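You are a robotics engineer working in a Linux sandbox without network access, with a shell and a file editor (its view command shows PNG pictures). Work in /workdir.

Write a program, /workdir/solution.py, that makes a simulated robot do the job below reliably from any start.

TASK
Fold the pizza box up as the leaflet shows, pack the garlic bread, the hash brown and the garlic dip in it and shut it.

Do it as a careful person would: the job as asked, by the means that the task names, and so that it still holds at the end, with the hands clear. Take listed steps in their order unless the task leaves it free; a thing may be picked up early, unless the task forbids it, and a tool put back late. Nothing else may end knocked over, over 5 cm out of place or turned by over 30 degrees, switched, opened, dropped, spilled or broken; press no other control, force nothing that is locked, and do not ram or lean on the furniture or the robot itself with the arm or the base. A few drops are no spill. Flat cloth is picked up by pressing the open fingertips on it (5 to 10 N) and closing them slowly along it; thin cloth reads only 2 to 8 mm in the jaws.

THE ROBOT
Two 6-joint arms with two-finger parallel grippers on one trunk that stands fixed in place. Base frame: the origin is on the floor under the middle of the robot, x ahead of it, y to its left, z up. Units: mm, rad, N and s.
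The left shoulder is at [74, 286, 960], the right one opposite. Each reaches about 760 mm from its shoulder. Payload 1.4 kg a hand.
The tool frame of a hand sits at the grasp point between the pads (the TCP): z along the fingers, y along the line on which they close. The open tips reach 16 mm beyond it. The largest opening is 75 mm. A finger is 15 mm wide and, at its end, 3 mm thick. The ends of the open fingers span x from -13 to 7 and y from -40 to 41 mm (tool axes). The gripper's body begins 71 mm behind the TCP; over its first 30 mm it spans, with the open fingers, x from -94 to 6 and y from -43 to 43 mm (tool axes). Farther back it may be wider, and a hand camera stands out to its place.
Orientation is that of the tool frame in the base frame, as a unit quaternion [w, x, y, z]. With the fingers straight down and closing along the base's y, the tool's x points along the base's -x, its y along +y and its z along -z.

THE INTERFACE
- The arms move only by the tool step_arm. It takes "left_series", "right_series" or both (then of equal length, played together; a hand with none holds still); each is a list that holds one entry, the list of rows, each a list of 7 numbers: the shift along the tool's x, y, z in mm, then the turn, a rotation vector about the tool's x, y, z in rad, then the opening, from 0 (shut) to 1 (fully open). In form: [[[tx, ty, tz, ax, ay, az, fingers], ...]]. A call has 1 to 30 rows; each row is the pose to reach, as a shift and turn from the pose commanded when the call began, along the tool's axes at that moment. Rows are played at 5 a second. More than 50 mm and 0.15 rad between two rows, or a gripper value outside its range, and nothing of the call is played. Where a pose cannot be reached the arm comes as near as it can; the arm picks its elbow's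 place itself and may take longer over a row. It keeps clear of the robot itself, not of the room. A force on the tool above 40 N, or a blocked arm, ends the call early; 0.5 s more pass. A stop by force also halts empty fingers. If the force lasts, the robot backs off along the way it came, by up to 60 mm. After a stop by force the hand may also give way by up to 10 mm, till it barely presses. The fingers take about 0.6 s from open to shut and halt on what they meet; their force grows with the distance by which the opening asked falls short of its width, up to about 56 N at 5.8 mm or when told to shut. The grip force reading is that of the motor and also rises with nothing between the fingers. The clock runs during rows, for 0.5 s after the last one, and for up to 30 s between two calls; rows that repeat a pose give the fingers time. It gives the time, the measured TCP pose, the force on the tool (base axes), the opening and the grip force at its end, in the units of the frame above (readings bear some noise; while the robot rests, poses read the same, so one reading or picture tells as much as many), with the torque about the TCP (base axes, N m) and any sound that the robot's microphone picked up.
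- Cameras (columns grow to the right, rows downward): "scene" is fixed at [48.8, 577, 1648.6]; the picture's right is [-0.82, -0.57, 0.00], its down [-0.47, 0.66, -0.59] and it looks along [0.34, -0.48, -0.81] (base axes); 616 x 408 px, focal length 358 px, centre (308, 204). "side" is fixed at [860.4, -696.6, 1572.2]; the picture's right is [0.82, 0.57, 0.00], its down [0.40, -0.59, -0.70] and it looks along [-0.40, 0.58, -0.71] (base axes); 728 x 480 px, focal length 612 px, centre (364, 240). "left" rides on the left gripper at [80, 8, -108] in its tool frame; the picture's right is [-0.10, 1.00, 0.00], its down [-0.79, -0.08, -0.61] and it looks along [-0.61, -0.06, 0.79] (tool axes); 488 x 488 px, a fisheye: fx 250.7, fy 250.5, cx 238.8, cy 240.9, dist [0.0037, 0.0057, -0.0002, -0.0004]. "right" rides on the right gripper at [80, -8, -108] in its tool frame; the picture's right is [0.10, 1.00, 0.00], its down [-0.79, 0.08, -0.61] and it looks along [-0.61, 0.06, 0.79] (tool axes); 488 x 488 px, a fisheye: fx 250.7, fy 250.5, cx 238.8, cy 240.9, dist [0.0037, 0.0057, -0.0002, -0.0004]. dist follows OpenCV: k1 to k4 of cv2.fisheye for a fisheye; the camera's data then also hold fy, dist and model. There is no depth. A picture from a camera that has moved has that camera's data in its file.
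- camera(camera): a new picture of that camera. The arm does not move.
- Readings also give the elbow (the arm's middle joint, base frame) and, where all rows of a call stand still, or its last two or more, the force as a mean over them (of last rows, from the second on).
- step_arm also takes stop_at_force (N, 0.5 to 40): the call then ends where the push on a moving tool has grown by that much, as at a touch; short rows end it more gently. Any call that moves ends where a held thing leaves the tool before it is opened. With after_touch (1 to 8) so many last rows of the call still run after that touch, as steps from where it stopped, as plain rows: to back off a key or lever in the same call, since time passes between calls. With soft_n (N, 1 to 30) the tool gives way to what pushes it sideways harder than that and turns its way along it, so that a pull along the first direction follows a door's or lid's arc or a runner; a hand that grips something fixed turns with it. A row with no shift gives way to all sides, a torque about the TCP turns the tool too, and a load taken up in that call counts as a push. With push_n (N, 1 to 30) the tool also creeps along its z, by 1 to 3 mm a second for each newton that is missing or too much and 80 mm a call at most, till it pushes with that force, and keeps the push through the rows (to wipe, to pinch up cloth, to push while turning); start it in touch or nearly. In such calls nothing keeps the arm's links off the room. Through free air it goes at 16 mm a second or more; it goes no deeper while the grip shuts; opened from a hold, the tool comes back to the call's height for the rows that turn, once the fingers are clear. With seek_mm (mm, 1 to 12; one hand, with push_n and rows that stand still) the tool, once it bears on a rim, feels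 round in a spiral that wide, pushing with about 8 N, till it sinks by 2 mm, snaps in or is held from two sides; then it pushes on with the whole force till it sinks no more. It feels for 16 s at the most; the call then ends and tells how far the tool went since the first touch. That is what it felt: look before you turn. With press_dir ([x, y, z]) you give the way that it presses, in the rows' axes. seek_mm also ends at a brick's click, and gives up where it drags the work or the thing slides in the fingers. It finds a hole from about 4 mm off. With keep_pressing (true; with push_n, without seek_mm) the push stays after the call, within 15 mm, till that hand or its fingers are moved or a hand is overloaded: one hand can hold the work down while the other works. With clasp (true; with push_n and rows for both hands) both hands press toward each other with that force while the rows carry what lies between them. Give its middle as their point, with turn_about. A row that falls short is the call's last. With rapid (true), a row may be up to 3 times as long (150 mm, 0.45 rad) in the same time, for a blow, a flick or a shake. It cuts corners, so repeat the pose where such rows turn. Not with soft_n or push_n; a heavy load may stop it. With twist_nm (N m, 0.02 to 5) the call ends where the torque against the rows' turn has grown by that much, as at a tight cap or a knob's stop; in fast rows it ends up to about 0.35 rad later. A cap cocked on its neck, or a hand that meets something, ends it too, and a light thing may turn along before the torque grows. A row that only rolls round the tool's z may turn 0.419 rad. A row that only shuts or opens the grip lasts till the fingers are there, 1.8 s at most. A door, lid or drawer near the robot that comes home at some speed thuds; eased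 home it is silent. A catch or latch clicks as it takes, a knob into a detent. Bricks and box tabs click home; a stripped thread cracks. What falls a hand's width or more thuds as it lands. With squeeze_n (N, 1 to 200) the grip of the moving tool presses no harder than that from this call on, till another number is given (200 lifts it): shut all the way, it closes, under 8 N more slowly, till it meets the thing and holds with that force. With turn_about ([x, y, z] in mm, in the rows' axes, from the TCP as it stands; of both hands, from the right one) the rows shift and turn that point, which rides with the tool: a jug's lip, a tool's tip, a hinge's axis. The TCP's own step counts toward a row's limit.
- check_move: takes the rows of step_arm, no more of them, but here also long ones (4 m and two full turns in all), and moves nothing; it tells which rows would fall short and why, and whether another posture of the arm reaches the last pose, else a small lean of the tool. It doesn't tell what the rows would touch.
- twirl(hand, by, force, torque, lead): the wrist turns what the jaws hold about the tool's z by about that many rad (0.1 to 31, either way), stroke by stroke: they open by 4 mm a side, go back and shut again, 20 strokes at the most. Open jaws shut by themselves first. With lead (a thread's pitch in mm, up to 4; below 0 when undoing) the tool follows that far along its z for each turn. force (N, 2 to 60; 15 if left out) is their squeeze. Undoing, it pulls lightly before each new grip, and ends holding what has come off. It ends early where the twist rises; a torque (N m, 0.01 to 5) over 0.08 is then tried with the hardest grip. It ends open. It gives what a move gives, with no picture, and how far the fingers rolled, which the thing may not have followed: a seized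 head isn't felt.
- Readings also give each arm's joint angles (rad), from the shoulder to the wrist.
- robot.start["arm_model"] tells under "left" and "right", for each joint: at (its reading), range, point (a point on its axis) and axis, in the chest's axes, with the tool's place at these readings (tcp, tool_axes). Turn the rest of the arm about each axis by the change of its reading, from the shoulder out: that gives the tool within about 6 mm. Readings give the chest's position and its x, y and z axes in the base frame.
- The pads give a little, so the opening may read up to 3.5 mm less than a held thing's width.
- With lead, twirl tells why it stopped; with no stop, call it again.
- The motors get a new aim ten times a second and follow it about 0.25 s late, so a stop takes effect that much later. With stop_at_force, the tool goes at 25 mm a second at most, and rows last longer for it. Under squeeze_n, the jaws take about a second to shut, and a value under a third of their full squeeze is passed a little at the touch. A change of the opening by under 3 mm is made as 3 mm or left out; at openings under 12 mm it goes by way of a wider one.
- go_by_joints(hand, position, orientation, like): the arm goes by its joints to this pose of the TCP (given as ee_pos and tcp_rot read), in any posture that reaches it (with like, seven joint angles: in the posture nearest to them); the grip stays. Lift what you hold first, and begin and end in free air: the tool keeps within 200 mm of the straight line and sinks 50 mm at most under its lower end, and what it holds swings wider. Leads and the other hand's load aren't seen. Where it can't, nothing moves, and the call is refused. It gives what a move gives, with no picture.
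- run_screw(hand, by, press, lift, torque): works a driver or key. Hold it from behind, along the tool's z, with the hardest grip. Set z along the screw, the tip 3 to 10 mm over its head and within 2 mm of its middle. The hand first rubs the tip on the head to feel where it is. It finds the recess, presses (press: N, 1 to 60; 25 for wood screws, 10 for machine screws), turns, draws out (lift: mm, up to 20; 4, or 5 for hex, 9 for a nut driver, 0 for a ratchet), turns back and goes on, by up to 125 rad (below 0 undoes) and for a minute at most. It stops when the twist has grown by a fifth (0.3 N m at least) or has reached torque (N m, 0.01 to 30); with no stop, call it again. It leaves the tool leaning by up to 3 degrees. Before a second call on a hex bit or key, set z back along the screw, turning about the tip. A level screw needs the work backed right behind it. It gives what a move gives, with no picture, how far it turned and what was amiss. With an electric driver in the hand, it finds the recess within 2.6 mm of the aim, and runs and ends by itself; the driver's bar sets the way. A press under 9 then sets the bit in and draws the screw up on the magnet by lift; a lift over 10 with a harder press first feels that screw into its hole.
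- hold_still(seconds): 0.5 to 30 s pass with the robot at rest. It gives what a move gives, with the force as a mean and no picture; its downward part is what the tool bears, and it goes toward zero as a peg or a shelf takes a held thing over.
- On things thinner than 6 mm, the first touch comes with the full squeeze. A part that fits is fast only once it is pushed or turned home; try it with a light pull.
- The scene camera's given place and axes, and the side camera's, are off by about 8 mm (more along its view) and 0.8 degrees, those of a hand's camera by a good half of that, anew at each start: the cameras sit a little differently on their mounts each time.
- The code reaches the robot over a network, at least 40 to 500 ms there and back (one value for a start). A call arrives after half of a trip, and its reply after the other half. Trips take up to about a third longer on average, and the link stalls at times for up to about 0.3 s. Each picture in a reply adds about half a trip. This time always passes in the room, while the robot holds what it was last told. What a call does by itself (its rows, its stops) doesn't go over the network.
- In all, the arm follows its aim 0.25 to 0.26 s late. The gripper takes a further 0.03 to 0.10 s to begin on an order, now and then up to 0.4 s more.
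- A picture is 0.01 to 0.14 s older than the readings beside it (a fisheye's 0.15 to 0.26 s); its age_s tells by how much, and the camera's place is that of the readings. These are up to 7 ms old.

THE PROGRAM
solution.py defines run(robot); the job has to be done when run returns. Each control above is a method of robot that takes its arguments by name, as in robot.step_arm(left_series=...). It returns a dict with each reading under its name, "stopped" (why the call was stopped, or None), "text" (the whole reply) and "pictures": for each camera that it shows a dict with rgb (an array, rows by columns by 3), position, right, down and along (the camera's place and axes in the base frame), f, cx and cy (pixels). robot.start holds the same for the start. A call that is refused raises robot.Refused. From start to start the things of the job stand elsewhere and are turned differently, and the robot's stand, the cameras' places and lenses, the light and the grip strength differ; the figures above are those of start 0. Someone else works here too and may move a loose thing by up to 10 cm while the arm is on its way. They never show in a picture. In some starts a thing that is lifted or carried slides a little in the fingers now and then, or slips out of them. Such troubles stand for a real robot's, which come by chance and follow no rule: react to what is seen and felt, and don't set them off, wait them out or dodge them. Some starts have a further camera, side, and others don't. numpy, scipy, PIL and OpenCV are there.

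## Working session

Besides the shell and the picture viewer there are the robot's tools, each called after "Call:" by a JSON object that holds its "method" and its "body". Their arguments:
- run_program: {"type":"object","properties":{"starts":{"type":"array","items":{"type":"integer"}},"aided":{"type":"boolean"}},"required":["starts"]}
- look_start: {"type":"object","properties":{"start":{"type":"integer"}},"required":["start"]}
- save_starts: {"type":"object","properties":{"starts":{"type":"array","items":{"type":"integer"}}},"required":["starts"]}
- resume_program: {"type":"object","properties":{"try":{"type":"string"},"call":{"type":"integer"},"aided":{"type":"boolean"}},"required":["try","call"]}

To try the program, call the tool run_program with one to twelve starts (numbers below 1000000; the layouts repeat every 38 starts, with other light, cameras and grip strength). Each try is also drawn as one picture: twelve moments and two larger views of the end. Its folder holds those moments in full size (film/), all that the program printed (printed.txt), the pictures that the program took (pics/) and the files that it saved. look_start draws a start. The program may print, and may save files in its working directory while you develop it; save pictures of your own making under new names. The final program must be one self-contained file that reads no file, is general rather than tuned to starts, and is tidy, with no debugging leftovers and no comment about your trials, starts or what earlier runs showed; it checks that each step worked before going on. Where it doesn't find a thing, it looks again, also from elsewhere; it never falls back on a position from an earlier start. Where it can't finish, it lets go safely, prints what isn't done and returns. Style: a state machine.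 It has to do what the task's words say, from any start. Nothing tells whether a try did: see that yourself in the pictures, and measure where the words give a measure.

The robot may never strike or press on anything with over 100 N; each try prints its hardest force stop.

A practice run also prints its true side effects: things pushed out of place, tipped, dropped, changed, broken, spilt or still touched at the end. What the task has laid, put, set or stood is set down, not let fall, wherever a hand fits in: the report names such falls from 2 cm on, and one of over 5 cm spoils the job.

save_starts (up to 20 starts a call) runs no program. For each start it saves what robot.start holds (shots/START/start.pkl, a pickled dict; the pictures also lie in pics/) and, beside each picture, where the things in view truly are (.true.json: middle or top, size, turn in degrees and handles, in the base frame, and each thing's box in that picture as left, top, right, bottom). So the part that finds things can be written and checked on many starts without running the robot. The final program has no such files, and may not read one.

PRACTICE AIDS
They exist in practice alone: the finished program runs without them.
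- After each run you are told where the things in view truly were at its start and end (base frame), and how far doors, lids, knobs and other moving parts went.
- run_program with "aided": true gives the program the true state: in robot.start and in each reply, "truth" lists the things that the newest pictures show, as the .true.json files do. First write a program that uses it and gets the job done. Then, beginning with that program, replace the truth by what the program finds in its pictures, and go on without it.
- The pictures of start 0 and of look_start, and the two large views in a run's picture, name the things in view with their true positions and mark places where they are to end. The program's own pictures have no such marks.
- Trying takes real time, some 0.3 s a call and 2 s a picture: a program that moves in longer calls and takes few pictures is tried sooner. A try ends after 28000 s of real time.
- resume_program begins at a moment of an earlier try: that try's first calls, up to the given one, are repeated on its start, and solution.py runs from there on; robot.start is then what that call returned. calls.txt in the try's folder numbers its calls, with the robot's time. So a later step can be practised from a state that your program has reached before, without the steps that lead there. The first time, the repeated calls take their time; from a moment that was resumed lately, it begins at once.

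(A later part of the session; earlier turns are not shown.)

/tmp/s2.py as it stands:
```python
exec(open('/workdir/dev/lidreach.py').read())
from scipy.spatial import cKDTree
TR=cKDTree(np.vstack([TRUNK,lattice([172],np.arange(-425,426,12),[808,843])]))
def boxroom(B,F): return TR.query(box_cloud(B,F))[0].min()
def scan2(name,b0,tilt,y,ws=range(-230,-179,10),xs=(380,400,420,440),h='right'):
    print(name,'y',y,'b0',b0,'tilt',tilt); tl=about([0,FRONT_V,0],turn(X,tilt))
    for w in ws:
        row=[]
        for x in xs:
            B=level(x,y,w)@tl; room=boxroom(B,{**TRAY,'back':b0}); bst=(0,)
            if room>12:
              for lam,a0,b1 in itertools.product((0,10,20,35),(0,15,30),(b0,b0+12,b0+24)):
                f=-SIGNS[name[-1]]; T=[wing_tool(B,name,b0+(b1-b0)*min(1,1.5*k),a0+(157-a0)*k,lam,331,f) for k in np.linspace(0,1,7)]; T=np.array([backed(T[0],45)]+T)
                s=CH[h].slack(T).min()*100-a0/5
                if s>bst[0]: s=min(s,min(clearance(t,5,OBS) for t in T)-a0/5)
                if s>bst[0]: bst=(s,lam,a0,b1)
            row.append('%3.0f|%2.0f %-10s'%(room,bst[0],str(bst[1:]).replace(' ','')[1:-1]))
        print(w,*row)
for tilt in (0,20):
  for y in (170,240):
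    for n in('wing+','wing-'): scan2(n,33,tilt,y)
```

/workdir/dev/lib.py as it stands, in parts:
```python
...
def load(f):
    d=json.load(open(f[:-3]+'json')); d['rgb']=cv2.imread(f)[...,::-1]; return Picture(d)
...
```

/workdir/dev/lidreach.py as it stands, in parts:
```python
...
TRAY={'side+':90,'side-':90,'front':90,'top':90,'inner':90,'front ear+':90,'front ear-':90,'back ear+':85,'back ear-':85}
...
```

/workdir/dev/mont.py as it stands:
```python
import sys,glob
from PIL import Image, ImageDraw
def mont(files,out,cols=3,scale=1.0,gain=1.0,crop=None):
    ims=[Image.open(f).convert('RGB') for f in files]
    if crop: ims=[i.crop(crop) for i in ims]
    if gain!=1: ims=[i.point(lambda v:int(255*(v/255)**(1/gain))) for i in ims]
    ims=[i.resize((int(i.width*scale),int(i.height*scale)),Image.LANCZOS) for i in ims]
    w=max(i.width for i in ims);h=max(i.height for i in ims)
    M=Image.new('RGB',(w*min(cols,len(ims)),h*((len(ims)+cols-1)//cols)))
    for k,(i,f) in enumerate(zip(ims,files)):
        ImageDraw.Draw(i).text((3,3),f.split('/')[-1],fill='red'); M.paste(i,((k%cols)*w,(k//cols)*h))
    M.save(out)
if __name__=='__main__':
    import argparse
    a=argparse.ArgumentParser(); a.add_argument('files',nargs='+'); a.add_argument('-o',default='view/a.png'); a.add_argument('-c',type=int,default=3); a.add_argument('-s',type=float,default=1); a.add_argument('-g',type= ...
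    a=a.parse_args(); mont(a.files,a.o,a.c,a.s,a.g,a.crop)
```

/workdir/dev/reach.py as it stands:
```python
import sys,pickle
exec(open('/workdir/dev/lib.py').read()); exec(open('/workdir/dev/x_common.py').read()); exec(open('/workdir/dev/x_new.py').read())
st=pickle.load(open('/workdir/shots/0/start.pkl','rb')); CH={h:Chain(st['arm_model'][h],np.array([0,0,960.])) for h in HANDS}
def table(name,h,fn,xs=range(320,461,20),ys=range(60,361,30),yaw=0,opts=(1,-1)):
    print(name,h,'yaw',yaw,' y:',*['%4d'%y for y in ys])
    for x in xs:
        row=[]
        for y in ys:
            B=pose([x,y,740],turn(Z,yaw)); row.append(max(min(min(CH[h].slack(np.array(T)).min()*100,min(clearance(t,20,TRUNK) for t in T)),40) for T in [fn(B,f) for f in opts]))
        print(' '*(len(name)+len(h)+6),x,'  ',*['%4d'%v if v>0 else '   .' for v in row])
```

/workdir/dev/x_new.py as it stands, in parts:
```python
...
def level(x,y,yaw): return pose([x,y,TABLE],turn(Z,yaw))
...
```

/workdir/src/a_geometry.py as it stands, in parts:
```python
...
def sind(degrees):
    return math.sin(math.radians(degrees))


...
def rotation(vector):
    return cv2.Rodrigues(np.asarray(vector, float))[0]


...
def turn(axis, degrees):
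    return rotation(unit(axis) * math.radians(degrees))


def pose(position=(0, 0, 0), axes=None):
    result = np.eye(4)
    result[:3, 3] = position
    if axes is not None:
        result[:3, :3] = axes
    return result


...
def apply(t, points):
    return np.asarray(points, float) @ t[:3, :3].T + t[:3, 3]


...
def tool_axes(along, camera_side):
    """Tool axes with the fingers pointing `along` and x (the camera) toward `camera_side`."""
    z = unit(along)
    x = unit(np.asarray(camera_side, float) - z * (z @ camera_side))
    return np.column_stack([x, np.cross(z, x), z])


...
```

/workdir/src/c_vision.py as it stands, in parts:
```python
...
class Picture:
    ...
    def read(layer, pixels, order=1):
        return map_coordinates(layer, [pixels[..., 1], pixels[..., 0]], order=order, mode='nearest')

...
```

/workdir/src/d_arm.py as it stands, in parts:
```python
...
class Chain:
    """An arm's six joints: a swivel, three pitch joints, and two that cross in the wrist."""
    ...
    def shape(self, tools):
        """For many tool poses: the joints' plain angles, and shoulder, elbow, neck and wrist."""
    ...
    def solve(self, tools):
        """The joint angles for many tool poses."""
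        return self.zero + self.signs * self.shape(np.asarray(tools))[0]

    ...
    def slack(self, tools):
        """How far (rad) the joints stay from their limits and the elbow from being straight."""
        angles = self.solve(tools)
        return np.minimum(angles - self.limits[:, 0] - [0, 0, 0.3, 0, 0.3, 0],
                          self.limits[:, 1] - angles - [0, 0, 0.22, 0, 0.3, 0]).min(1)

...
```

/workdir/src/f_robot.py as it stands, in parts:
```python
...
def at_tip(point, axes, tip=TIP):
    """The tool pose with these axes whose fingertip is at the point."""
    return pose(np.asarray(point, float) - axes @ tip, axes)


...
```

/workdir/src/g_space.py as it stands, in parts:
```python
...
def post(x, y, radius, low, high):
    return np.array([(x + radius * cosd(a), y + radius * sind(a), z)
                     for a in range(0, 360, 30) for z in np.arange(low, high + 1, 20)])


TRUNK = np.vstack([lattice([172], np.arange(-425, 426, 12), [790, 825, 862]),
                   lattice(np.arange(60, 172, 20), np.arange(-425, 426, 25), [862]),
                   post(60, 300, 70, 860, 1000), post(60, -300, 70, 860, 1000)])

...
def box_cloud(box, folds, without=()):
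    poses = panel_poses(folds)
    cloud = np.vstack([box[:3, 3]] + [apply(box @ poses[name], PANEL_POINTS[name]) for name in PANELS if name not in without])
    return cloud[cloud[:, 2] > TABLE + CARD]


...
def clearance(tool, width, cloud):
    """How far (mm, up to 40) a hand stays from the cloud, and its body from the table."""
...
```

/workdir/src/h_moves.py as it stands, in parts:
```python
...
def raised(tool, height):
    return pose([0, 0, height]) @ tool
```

Call:
{"method": "resume_program", "body": {"try": "057_start35", "call": 153, "aided": true}}

```text
start 35: the program ran to its end; ended at 450 s after 17 calls; force stops 0; side effects: order box left side is still touched; picture: runs/058_start35/film.png
truly, at the start (base frame, mm): pizza box middle [405.0, 235.0, 741.0], turned -11.0 degrees; garlic bread middle [444.0, -226.0, 760.0], turned -170.0 degrees; pizza box inside top [406.0, 237.0, 743.0], turned -11.0 degrees; hash brown middle [444.0, -136.0, 759.0], turned -180.0 degrees; garlic dip middle [415.0, -56.0, 764.0], turned -162.0 degrees; pizza box left front ear middle [257.0, 129.0, 741.0], turned to -0.0 degrees (shut 90.0, open 0.0); pizza box front wall middle [380.0, 107.0, 741.0], turned to -0.0 degrees (shut 90.0, open 0.0); pizza box wall top middle [375.0, 80.0, 741.0], turned to 0.0 degrees (shut 90.0, open 0.0); pizza box inner wall middle [370.0, 53.0, 741.0], turned to 0.0 degrees (shut 90.0, open 0.0); pizza box left side middle [282.0, 259.0, 741.0], turned to 0.0 degrees (shut 90.0, open 0.0); pizza box right front ear middle [503.0, 81.0, 741.0], turned to -0.0 degrees (shut 90.0, open 0.0); order board middle [435.0, -142.0, 745.0], turned -174.0 degrees; pizza box right side middle [529.0, 211.0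, 741.0], turned to 0.0 degrees (shut 90.0, open 0.0); pizza box left back ear middle [307.0, 387.0, 741.0], turned to 0.0 degrees (shut 90.0, open 0.0); pizza box back wall middle [431.0, 363.0, 741.0], turned to -0.0 degrees (shut 90.0, open 0.0); pizza box right back ear middle [554.0, 339.0, 741.0], turned to 0.0 degrees (shut 90.0, open 0.0)
truly, at the end (base frame, mm): pizza box middle [402.0, 219.0, 777.0], turned 148.0 degrees; garlic bread middle [444.0, -226.0, 760.0], turned -170.0 degrees; pizza box inside top [401.0, 218.0, 779.0], turned 148.0 degrees; hash brown middle [444.0, -136.0, 759.0], turned -180.0 degrees; garlic dip middle [415.0, -56.0, 764.0], turned -162.0 degrees; pizza box left side middle [492.0, 172.0, 800.0], turned to 89.1 degrees (shut 90.0, open 0.0); pizza box left back ear middle [416.0, 100.0, 835.0], turned to 82.5 degrees (shut 90.0, open 0.0); pizza box left front ear middle [519.0, 270.0, 766.0], turned to 89.6 degrees (shut 90.0, open 0.0); pizza box back wall middle [339.0, 120.0, 829.0], turned to 27.2 degrees (shut 90.0, open 0.0); pizza box inner wall middle [456.0, 306.0, 767.0], turned to 91.0 degrees (shut 90.0, open 0.0); pizza box lid flap middle [261.0, -4.0, 1027.0], turned to -1.3 degrees (shut 90.0, open 0.0); pizza box wall top middle [462.0, 315.0, 788.0], turned to 88.1 degrees (shut 90.0, open 0.0); pizza box front wall middle [459.0, 311.0, 764.0], turned to 89.4 degrees (shut 90.0, open 0.0); pizza box right lid wing middle [199.0, 116.0, 932.0], turned to 1.3 degrees (shut 90.0, open 0.0); pizza box right back ear middle [289.0, 180.0, 835.0], turned to 82.7 degrees (shut 90.0, open 0.0); pizza box right side middle [319.0, 280.0, 799.0], turned to 89.2 degrees (shut 90.0, open 0.0)
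truly, parts that move: pizza box left front ear turns from 90 (shut) to 0 (open) degrees: -0 at the start, -0 to 89.6 on the way, 89.6 at the end; pizza box front wall turns from 90 (shut) to 0 (open) degrees: -0 at the start, -0 to 89.6 on the way, 89.4 at the end; pizza box wall top turns from 90 (shut) to 0 (open) degrees: 0 at the start, 0 to 93.4 on the way, 88.1 at the end; pizza box inner wall turns from 90 (shut) to 0 (open) degrees: 0 at the start, 0 to 92.2 on the way, 91 at the end; pizza box left side turns from 90 (shut) to 0 (open) degrees: 0 at the start, 0 to 91.3 on the way, 89.1 at the end; pizza box right front ear turns from 90 (shut) to 0 (open) degrees: -0 at the start, -0 to -0 on the way, -0 at the end; pizza box right side turns from 90 (shut) to 0 (open) degrees: 0 at the start, 0 to 90 on the way, 89.2 at the end; pizza box left back ear turns from 90 (shut) to 0 (open) degrees: 0 at the start, 0 to 89 on the way, 82.5 at the end
spin 20 -1 6 w2.2 -> side-=89 back=28 box 401 218 148 20 [-1.9 -0.9 -1.   0.1 -0.1  0.1]
== spin @158 t=419
wing- 10 0 28 40 w1.7 back=28 flap=0 wing-=-0 box 401 218 148 20 bent side-=89 back=27 lid=9 flap=-8 wing-=153 box 402 218 149 19 w1.7 [-0.1 -0.4  0.1  0.1  0.1 -0.2]
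 -> side-=89 back=27 lid=8 flap=-1 wing-=92 box 401 219 148 19
== wing- @169 t=446
wing+ 10 0 27 40FAILED the right arm stopped: right hand out of reach, approached as far as the arm can: row 13 (row 13: the arm would meet the robot's body; short by 4.0 mm and 0.0 rad)
```

```bash
cd /workdir; python3 dev/mont.py dev/last/pics/*_right.png -c 4 -s 0.75 -g 1.5; ls -la dev/last
```

```text
-rwxr-xr-x 1 agent agent 70 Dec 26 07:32 dev/lastTraceback (most recent call last):
  File "/workdir/dev/mont.py", line 16, in <module>
    a=a.parse_args(); mont(a.files,a.o,a.c,a.s,a.g,a.crop)
                      ~~~~^^^^^^^^^^^^^^^^^^^^^^^^^^^^^^^^
  File "/workdir/dev/mont.py", line 4, in mont
    ims=[Image.open(f).convert('RGB') for f in files]
         ~~~~~~~~~~^^^
    fp = builtins.open(filename, "rb")
NotADirectoryError: [Errno 20] Not a directory: 'dev/last/pics/*_right.png'
```

```bash
cd /workdir; cat dev/meet.py | head -30; python3 - <<'P'
exec(open('/workdir/dev/lib.py').read())
D=pickle.load(open('runs/058_start35/log.pkl','rb')); e=D['log'][-1]; print(e['reply']['text'][:900])
ch=Chain(D['model']['right'],np.array([0,0,960.]))
T0=e['cmd']['right']; rows=np.array(e['kw']['right_series'][0])
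for k,r in enumerate(rows):
    T=T0@pose(r[:3],rotation(r[3:6])); a,P=ch.shape(T[None]); print(k+1,T[:3,3],T[:3,2]*10,'wrist',P[0,3],'neck',P[0,2],'cam',apply(T,[95,0,-108]),np.degrees(ch.solve([T])[0]),round(clearance(T,50,TRUNK)))
P
```

```text
exec(open('/workdir/dev/lib.py').read())
import re
SHELF=np.vstack([lattice([172], np.arange(-425, 426, 8), [790, 825, 862]),lattice(np.arange(60, 172, 20), np.arange(-425, 426, 25), [862])])
COL=np.vstack([post(60,300,60,860,1000),post(60,-300,60,860,1000)])
def cl(T,w,C): return clearance(raised(T,300),w,C+[0,0,300])
ok=[]
for f in sorted(glob.glob('/workdir/runs/0[2-9]*/log.pkl')):
    D=pickle.load(open(f,'rb'))
    if 'model' not in D: continue
    ch={k:Chain(D['model'][k],np.array([0,0,960.])) for k in HANDS}
    for e in D['log']:
        t=e['reply']['text']
        if e['name']!='step_arm' or 'cmd' not in e: continue
        h='left' if 'left_series' in e['kw'] else 'right'; rows=np.array(e['kw'][h+'_series'][0])
        k=int(re.search(r'row (\d+):',t).group(1)) if 'would meet' in t else None
        if k is None and ('reach' in t or e['reply']['stopped']): continue
        for j,r in enumerate(rows[:k]):
            T=e['cmd'][h]@pose(r[:3],rotation(r[3:6]))
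            if T[0,3]>300: continue
            v=(cl(T,r[6]*75,SHELF),cl(T,r[6]*75,COL),np.degrees(ch[h].shape(T[None])[0][0][2]))
            if k and j>=k-2: print(f[14:26],'REFUSED' if j==k-1 else 'before',np.round(v))
            else: ok.append(v)
ok=np.array(ok); print(len(ok),np.sort(ok[:,0])[:60:4].round(),np.sort(ok[:,1])[:60:4].round(),np.sort(ok[:,2])[::-1][:60:4].round())
t: 450.0
left_ee_pos: [481.2, 147.7, 812.6]
left_tcp_rot: [0.1, 0.872, 0.456, -0.148]
left_force: [0.3, 0.6, 0.8]
left_moment: [0.17, -0.03, 0.09]
left_gripper_width: 2.2
left_gripper_force: 52.2
left_joint angles: [0.307, 0.819, 0.0, 1.326, 1.065, 1.218, -1.883]
left_elbow: [263.0, 236.0, 1139.8]
right_ee_pos: [131.2, 82.3, 1077.4]
right_tcp_rot: [-0.266, 0.914, -0.274, 0.14]
right_force: [-1.3, 1.9, 0.9]
right_moment: [-0.03, 0.02, 0.01]
right_gripper_width: 49.8
right_gripper_force: 0.1
right_joint angles: [1.663, 0.169, 0.0, 1.417, 1.129, 2.025, -0.997]
right_elbow: [54.0, -235.9, 1220.0]
right hand out of reach, approached as far as the arm can: row 13 (row 13: the arm would meet the robot's body; short by 4.0 mm and 0.0 rad)
right joints allow a turn about the tool's z of: [3.142, 0.0]
chest position: [0.2, 0.1, 959.9]
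chest axes: [[1.0, 0.0, 0.0], [0.0, 1.0, 0.0], [0.0, 0.0, 1.0]]
1 [ 349.3  -40.9 1091.6] [ 2.   3.9 -9. ] wrist [ 332.3  -71.  1260.2] neck [ 308.7  -90.9 1327.5] cam [ 290.2 -160.2 1146.1] [ 40.1  17.9  58.5  79.   80.2 -21.9] 40
2 [ 335.6  -23.9 1087.9] [ 2.1  3.7 -9. ] wrist [ 312.1  -48.1 1256.6] neck [ 290.2  -69.9 1323.9] cam [ 287.2 -146.6 1145.2] [ 45.   17.5  59.9  77.9  83.4 -25.2] 40
3 [ 320.9   -7.5 1084.9] [ 2.2  3.6 -9.1] wrist [ 289.8  -26.9 1253. ] neck [ 269.9  -50.6 1320.2] cam [ 283.2 -132.4 1145.4] [ 49.9  17.2  61.2  76.8  86.6 -28.5] 40
4 [ 305.     8.3 1082.6] [ 2.4  3.4 -9.1] wrist [ 265.8   -7.8 1249.4] neck [ 247.9  -33.2 1316.6] cam [ 277.9 -117.6 1146.7] [ 54.8  16.8  62.6  75.8  89.8 -31.8] 40
5 [ 288.    23.4 1081.1] [ 2.6  3.4 -9.1] wrist [ 240.1    9.1 1245.7] neck [ 224.5  -17.8 1312.9] cam [ 271.2 -102.3 1148.9] [ 59.8  16.5  64.   74.7  93.1 -35.1] 40
6 [ 269.9   37.7 1080.2] [ 2.8  3.3 -9. ] wrist [ 213.    23.7 1242. ] neck [ 199.7   -4.5 1309.1] cam [ 262.9  -86.6 1152.1] [ 64.7  16.1  65.4  73.6  96.3 -38.4] 40
7 [ 250.5   51.2 1080. ] [ 3.   3.3 -8.9] wrist [ 184.7   35.8 1238.2] neck [ 173.9    6.6 1305.3] cam [ 252.7  -70.8 1156.1] [ 69.6  15.8  66.8  72.5  99.5 -41.7] 40
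8 [ 230.    63.6 1080.4] [ 3.2  3.4 -8.8] wrist [ 155.5   45.4 1234.4] neck [ 147.1   15.3 1301.5] cam [ 240.5  -55.1 1160.9] [ 74.5  15.5  68.1  71.4 102.7 -45. ] 40
9 [ 208.2   75.  1081.4] [ 3.4  3.5 -8.7] wrist [ 125.5   52.4 1230.6] neck [ 119.7   21.6 1297.7] cam [ 226.2  -39.7 1166.5] [ 79.5  15.1  69.5  70.4 105.9 -48.3] 40
10 [ 185.3   85.  1083. ] [ 3.7  3.7 -8.6] wrist [  94.9   56.7 1226.7] neck [  91.9   25.4 1293.8] cam [ 209.6  -24.9 1172.6] [ 84.4  14.8  70.9  69.3 109.1 -51.6] 40
11 [ 161.2   93.7 1085.2] [ 3.8  3.9 -8.4] wrist [  64.2   58.2 1222.8] neck [  63.8   26.8 1289.8] cam [ 190.8  -11.  1179.2] [ 89.3  14.4  72.3  68.2 112.4 -54.9] 40
12 [ 136.   100.8 1087.8] [ 4.   4.1 -8.2] wrist [  33.4   57.1 1218.9] neck [  35.7   25.7 1285.9] cam [ 169.7    1.5 1186.3] [ 94.3  14.1  73.6  67.1 115.6 -58.2] 40
13 [ 130.    77.1 1073.8] [ 4.   4.1 -8.2] wrist [  27.4   33.7 1205. ] neck [  30.4    3.2 1272.4] cam [ 163.7  -22.  1172.5] [ 95.6   8.2  83.9  63.5 116.1 -56.8] 40
14 [ 125.3   51.6 1056.9] [ 4.   4.1 -8.2] wrist [  22.7    8.5 1188.2] neck [  26.3  -21.1 1255.9] cam [ 158.9  -47.4 1155.7] [ 96.9   2.3  94.1  59.8 116.6 -55.5] 40
15 [ 125.3   51.6 1056.9] [ 4.   4.1 -8.2] wrist [  22.7    8.5 1188.2] neck [  26.3  -21.1 1255.9] cam [ 158.9  -47.4 1155.7] [ 96.9   2.3  94.1  59.8 116.6 -55.5] 40
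```

```bash
cd /workdir; python3 - <<'P'
s=open('src/g_space.py').read()
s=s.replace("post(60, -300, 70, 860, 1000)])","post(60, -300, 70, 860, 1000), post(-40, 0, 45, 860, 1400)])")
open('src/g_space.py','w').write(s)
P
sed -i 's/^for tilt in (0,20):/for tilt in (18,):/; s/backed(T\[0\],45)/backed(T[0],65)/; s/for lam,a0,b1 in itertools.product((0,10,20,35),(0,15,30),(b0,b0+12,b0+24))/for lam,a0,b1 in itertools.product((10,),(0,),(b0,))/; s/ws=range(-230,-179,10)/ws=range(-225,-184,5)/; s/for y in (170,240)/for y in (150,200,250)/' /tmp/s2.py; python3 /tmp/s2.py | sed 's/10,0,33 *//g'
```

```text
wing+ y 150 b0 33 tilt 18
-225  15| 0             29| 0             45| 0             62| 0           
-220  17| 0             30| 0             47| 0             64| 0           
-215  19| 0             33| 0             50| 0             68| 0           
-210  23| 0             37|10 55|17 73|39 
-205  27|19 43|28 61|40 80|40 
-200  33|40 50|40 69|40 88|40 
-195  41|40 59|40 77|36 97|29 
-190  50|31 69|21 88|11 107| 3 
-185  61| 0             80| 0            100| 0            119| 0           
wing- y 150 b0 33 tilt 18
-225  15|40 29|40 45|40 62|40 
-220  17|40 30|40 47|40 64|40 
-215  19|40 33|40 50|40 68|40 
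-210  23|38 37|37 55|35 73|33 
-205  27|28 43|25 61|22 80|17 
-200  33|15 50|10 69| 3 88| 0           
-195  41| 0             59| 0             77| 0             97| 0           
-190  50| 0             69| 0             88| 0            107| 0           
-185  61| 0             80| 0            100| 0            119| 0           
wing+ y 200 b0 33 tilt 18
-225  15| 0             29| 0             45| 0             62| 0           
-220  17| 0             31| 0             47| 0             64| 0           
-215  19| 0             33| 0             50| 0             68| 0           
-210  23| 0             37| 0             55| 0             73| 4 
-205  27| 0             43|14 61|28 80|40 
-200  33|19 50|40 68|40 88|40 
-195  41|40 59|40 78|40 97|37 
-190  50|39 69|32 88|25 107|17 
-185  61|17 80| 8 100| 1 119| 0           
wing- y 200 b0 33 tilt 18
-225  15|40 29|40 45|40 62|40 
-220  17|40 31|40 47|40 64|40 
-215  19|40 33|40 50|40 68|40 
-210  23|40 37|40 55|40 73|40 
-205  27|40 43|37 61|33 80|28 
-200  33|26 50|21 68|14 88| 4 
-195  41| 7 59| 0             78| 0             97| 0           
-190  50| 0             69| 0             88| 0            107| 0           
-185  61| 0             80| 0            100| 0            119| 0           
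wing+ y 250 b0 33 tilt 18
-225  15|16 29|13 45| 9 62| 4 
-220  17| 0             31| 0             47| 0             64| 0           
-215  19| 0             33| 0             50| 0             68| 0           
-210  23| 0             37| 0             55| 0             73| 0           
-205  27| 0             43| 0             61| 0             80|12 
-200  33| 6 50|21 68|38 88|40 
-195  41|40 59|40 78|40 97|40 
-190  50|40 69|37 88|32 107|26 
-185  61|26 80|19 100|13 119| 7 
wing- y 250 b0 33 tilt 18
-225  15|40 29|40 45|40 62|40 
-220  17|40 31|40 47|40 64|40 
-215  19|40 33|40 50|40 68|40 
-210  23|40 37|40 55|40 73|40 
-205  27|40 43|40 61|36 80|27 
-200  33|35 50|28 68|15 88| 0           
-195  41|14 59| 0             78| 0             97| 0           
-190  50| 0             69| 0             88| 0            107| 0           
-185  61| 0             80| 0            100| 0            119| 0           
```

```bash
cd /workdir; python3 - <<'P'
exec(open('/workdir/dev/lib.py').read())
L=pickle.load(open('dev/layouts.pkl','rb'))
for n in range(38):
    T=L[n]; s=''
    for k in('garlic bread','hash brown','garlic dip'):
        if k not in T: s+='   --- '; continue
        c=np.array(T[k]['centre'][:2]); d=c-[60,-300]; a=(T[k]['yaw']-np.degrees(np.arctan2(d[1],d[0]))+90)%180-90
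        s+=' | %3d %4d d%3.0f a%3.0f'%(*c,np.linalg.norm(d),a if 'dip' not in k else 0)
    b=T.get('order board'); c=apply(pose(b['centre'],turn(Z,b['yaw'])),[[x,y,0] for x in(-100,100) for y in(-140,140)])
    print(n,'box %3d %3d %3d'%(*T['pizza box']['centre'][:2],T['pizza box']['yaw']),s,'| board ymax %.0f at x %.0f'%(c[:,1].max(),c[c[:,1].argmax(),0]), T['garlic bread']['size'] if n<0 else '')
print({tuple(L[n][k]['size']) for n in range(38) for k in('garlic bread','hash brown','garlic dip') if k in L[n]})
P
```

```text
Traceback (most recent call last):
  File "<stdin>", line 9, in <module>
TypeError: 'NoneType' object is not subscriptable
```

```bash
cd /workdir; python3 - <<'P'
exec(open('/workdir/dev/lib.py').read())
L=pickle.load(open('dev/layouts.pkl','rb'))
for n in range(38):
    T=L[n]; s=''
    for k in('garlic bread','hash brown','garlic dip'):
        if k not in T: s+='   --- '; continue
        c=np.array(T[k]['centre'][:2]); d=c-[60,-300]; a=(T[k]['yaw']-np.degrees(np.arctan2(d[1],d[0]))+90)%180-90
        s+=' |%3d %4d d%3.0f a%3.0f'%(*c,np.linalg.norm(d),a if 'dip' not in k else 0)
    b=T.get('order board')
    if b: c=apply(pose(b['centre'],turn(Z,b['yaw'])),[[x,y,0] for x in(-100,100) for y in(-140,140)]); s+='| %.0f@%.0f'%(c[:,1].max(),c[c[:,1].argmax(),0])
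    print(n,'%3d %3d %3d'%(*T['pizza box']['centre'][:2],T['pizza box']['yaw']),s)
print({tuple(L[n][k]['size']) for n in range(38) for k in('garlic bread','hash brown','garlic dip') if k in L[n]})
P
```

```text
0 433  95  11  |609 -292 d549 a 76 |526 -255 d468 a 61 |441 -250 d384 a  0
1 341  84 -18  |424 -404 d379 a 66 |366 -334 d308 a 46 |293 -290 d233 a  0| -175@332
2 373 127  -5  |394 -213 d345 a-26 |361 -298 d301 a-21 |359 -383 d310 a  0| -135@312
3 490 150  30  |703 -275 d643 a 63 |629 -223 d574 a 47 |546 -201 d496 a  0
4 470  69 -12  |458 -394 d409 a 27 |452 -304 d392 a  5 |417 -226 d365 a  0| -156@517
5 447  73  -9  |528 -210 d477 a  6 |538 -300 d478 a  7 |576 -376 d522 a  0| -134@613
6 458 164  18  |481 -169 d441 a 71 |569 -188 d521 a 66 |654 -177 d607 a  0
7 366 184  24  |514 -198 d465 a 70 |428 -171 d390 a 54 |342 -175 d308 a  0| -57@313
8 325 158  28  |404 -220 d353 a-34 |358 -298 d298 a-31 |341 -382 d293 a  0| -129@338
9 438 237  33  |419 -239 d364 a-27 |461 -159 d425 a-46 |472  -74 d470 a  0
10 418 232  12  |354 -188 d315 a 48 |431 -235 d377 a 49 |515 -253 d457 a  0| -74@346
11 467 182  -1  |538 -306 d478 a 35 |502 -223 d449 a 14 |443 -161 d407 a  0| -61@513
12 423  11  11  |531 -283 d471 a 36 |574 -363 d518 a 35 |637 -420 d589 a  0
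13 487  83  -1  |406 -301 d346 a-87 |496 -313 d436 a 85 |579 -295 d519 a  0| -201@353
14 472 236 -19  |550 -222 d496 a  9 |539 -133 d507 a-11 |499  -57 d502 a  0
15 411 174 -16  |358 -179 d322 a 16 |399 -260 d341 a 21 |462 -318 d402 a  0| -78@410
16 412 130  -1  |432 -213 d382 a-34 |385 -290 d325 a-33 |368 -374 d317 a  0| -121@365
17 364 249  -5  |362 -241 d308 a -7 |372 -151 d346 a-32 |353  -68 d374 a  0| -16@462
18 489 211  11  |421 -179 d381 a 77 |511 -186 d465 a 72 |593 -163 d550 a  0| -71@642
19 425 228  -4  |444 -143 d415 a 58 |529 -175 d485 a 55 |614 -175 d568 a  0
20 421 121 -10  |442 -304 d382 a-60 |528 -275 d469 a-74 |594 -221 d540 a  0
21 426 124  30  |619 -184 d571 a-37 |567 -258 d509 a-40 |544 -340 d486 a  0
22 367 164   0  |562 -291 d502 a 56 |496 -228 d442 a 38 |418 -193 d374 a  0
23 319  46  13  |369 -448 d343 a 28 |382 -358 d327 a  2 |364 -275 d305 a  0| -220@277
24 325 222   1  |385 -100 d382 a-36 |363 -188 d323 a-34 |371 -273 d312 a  0| -31@293
25 431 259  29  |504  -70 d500 a-12 |512 -160 d473 a-12 |548 -237 d492 a  0
26 482 139 -24  |511 -353 d454 a 15 |515 -262 d457 a -7 |490 -181 d446 a  0| -121@596
27 491 102  24  |591 -237 d535 a-71 |504 -262 d446 a-79 |435 -311 d375 a  0
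28 475 183 -19  |474 -193 d428 a 72 |562 -216 d509 a 67 |647 -207 d594 a  0
29 346  89  28  |550 -336 d491 a 84 |465 -305 d405 a 71 |380 -303 d320 a  0
30 380 109 -30  |495 -252 d438 a-62 |412 -289 d352 a-68 |351 -348 d295 a  0| -138@493
31 441 148 -34  |511 -385 d459 a  6 |535 -298 d475 a-15 |528 -213 d476 a  0| -147@447
32 401 233  22  |512  -63 d510 a-11 |523 -153 d486 a-11 |561 -229 d506 a  0
33 445 169  10  |441 -165 d404 a 74 |531 -175 d487 a 69 |614 -155 d573 a  0| -65@386
34 409 217   8  |380 -212 d332 a-79 |468 -188 d423 a-89 |537 -138 d504 a  0
35 405 235 -11  |444 -226 d391 a -1 |444 -136 d418 a-23 |415  -56 d431 a  0| 8@520
36 475 244   7  |599  -79 d583 a-59 |533 -141 d499 a-66 |494 -217 d442 a  0| 28@560
37 453  68  20  |641 -404 d590 a 52 |594 -327 d535 a 35 |527 -274 d468 a  0| -165@582
{(53.0, 53.0, 28.0), (76.0, 48.0, 18.0), (104.0, 49.0, 21.0)}
```

```bash
cd /workdir; cat >> dev/x_new.py <<'P'
FOOD={'garlic bread':(104,49,21),'hash brown':(76,48,18),'garlic dip':(53,53,28)}
def food_cloud(name,at):
    L,W,H=FOOD[name]; a=np.radians(np.arange(0,360,15)); p=2 if name=='garlic dip' else 3
    ring=np.c_[L/2*np.sign(np.cos(a))*abs(np.cos(a))**(2/p),W/2*np.sign(np.sin(a))*abs(np.sin(a))**(2/p)]
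    return apply(at,np.vstack([np.c_[ring*k,np.full(len(ring),z)] for k,z in((1,H/3),(1,H),(.5,H))]))
def food_grip(tilt,cant,shift):
    """tool in the frame of the food (origin under its middle, x its length): the jaws close along y"""
    R=turn(X,cant)@turn(Y,-tilt)@tool_axes(-Z,-X); low=4+4*abs(sind(tilt))+25*abs(sind(cant))
    return at_tip([shift+(0.5*(14-low)*math.tan(math.radians(tilt))),0,low],R)
def food_options(name):
    round_=name=='garlic dip'
    for tilt,cant,shift,spin in itertools.product((0,12,22,30,38),(0,-9,9),(0,-18) if name=='garlic bread' else (0,),range(0,360,20) if round_ else [m+k for m in(0,-14,14,-27,27) for k in(0,180)]):
        mis=0 if round_ else abs((spin+90)%180-90)
        yield abs(tilt-20)/10+abs(cant)/2+abs(shift)/6+mis/3,spin,food_grip(tilt,cant,shift)
P
cat > /tmp/s3.py <<'P'
exec(open('/workdir/dev/lidreach.py').read())
L=pickle.load(open('dev/layouts.pkl','rb')); ch=CH['right']
SL={'garlic bread':(42,5),'hash brown':(-42,42),'garlic dip':(-42,-42)}
for n in range(38):
    T=L[n]; s=''; at={k:pose([*T[k]['centre'][:2],750],turn(Z,T[k]['yaw'])) for k in FOOD}; x0=T['pizza box']['centre'][0]
    B=level(max(362,min(440,x0-40)),140,-15); BC=box_cloud(B,{**TRAY,'back':28,'lid':7})
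    for k in FOOD:
        C=np.vstack([TRUNK]+[food_cloud(j,at[j]) for j in list(FOOD)[list(FOOD).index(k)+1:]]); res=None
        for cost,spin,K in sorted(food_options(k),key=lambda o:o[0]):
            P=at[k]@pose(axes=turn(Z,spin))@K
            if ch.slack(np.array([P,raised(P,70)])).min()<.08 or clearance(raised(P,-10),70,C-[0,0,10])<4: continue
            for w in (90,75,105,60) if k!='garlic dip' else (90,70,110,50,30):
                Q=B@pose([*SL[k],3],turn(Z,w))@K
                if ch.slack(np.array([Q,raised(Q,65)])).min()>.08 and clearance(Q,62,np.vstack([TRUNK,BC]))>3: res=(cost,spin,w,np.degrees(np.arccos(-K[2,2]))); break
            if res: break
        s+='| %4.1f %4d %3d %2.0f '%res if res else '|      NONE       '
    print(n,s)
P
time python3 /tmp/s3.py
```

```text
0 |  4.7  180  90 24 |  1.0  180  90 30 |  0.2    0  90 22 
1 |  0.2  180  90 22 |  0.2  180  90 22 |  0.2   20  90 22 
2 |  0.2    0  90 22 |  0.2    0  90 22 |  0.2    0  90 22 
3 | 15.3  153  90 39 |  1.0  180  90 30 |  0.2   20  90 22 
4 |  1.0  180  90 30 |  1.0  180  90 30 |  0.2   80  90 22 
5 |  1.0    0  90 30 |  1.0    0  90 30 |  0.2    0  90 22 
6 |  1.0    0  90 30 |  1.0    0  90 30 |  1.0  280  90 30 
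7 |  0.2  180  90 22 |  0.2  180  90 22 |  0.2   20  90 22 
8 |  0.2    0  90 22 |  0.2    0  90 22 |  0.2    0  90 22 
9 |  1.0  180  90 30 |  1.0  180  90 30 |  0.2  120  90 22 
10 |  0.2    0  90 22 |  0.2    0  90 22 |  0.2    0  90 22 
11 |  1.0  180  90 30 |  1.0  180  90 30 |  0.2   60  90 22 
12 |  0.2    0  90 22 |  0.2    0  90 22 |  1.0  280  90 30 
13 |  1.0    0  75 30 |  1.0    0  90 30 |  0.2  180  90 22 
14 |  1.0  180  75 30 |  1.0  180  90 30 |  0.2  100  90 22 
15 |  0.2    0  90 22 |  0.2    0  90 22 |  0.2    0  90 22 
16 |  0.2    0  90 22 |  0.2    0  90 22 |  0.2    0  90 22 
17 |  0.2  180  90 22 |  0.2  180  90 22 |  0.2  100  90 22 
18 |  1.0    0  75 30 |  1.0    0  90 30 |  0.2  220  90 22 
19 |  0.2    0  90 22 |  0.2    0  75 22 |  0.2  280  90 22 
20 |  0.2  180  90 22 |  0.2    0  90 22 |  0.2  180  90 22 
21 |  1.0    0  90 30 |  0.2    0  75 22 |  0.2    0  90 22 
22 |  0.2  180  90 22 |  0.2  180  90 22 |  0.2   40  90 22 
23 |  0.2  180  90 22 |  0.2  180  90 22 |  0.2   80  90 22 
24 |  0.2    0  90 22 |  0.2    0  90 22 |  0.2    0  90 22 
25 |  0.2    0  75 22 |  1.0    0  90 30 |  0.2    0  90 22 
26 |  1.0  180  75 30 |  1.0  180  90 30 |  0.2   80  90 22 
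27 |  1.0    0  75 30 |  1.0    0  90 30 |  0.2    0  90 22 
28 |  1.0    0  75 30 |  1.0    0  90 30 |  1.0  260  90 30 
29 |  0.2    0  90 22 |  0.2  180  90 22 |  0.2    0  90 22 
30 |  0.2    0  90 22 |  0.2    0  90 22 |  0.2    0  90 22 
31 |  1.0  180  90 30 |  1.0  180  90 30 |  0.2   80  90 22 
32 |  0.2    0  90 22 |  0.2    0  90 22 |  0.2    0  90 22 
33 |  1.0    0  90 30 |  1.0    0  90 30 |  1.0  240  90 30 
34 |  0.2    0  90 22 |  0.2    0  90 22 |  0.2  160  90 22 
35 |  0.2  180  90 22 |  0.2  180  90 22 |  0.2  100  90 22 
36 |  4.8    0  90 38 |  1.0    0  90 30 |  0.2    0  90 22 
37 |  1.8  180  90 38 |  1.0  180  90 30 |  0.2   40  90 22 
real	0m5.342s
user	0m5.249s
sys	0m0.131s
```

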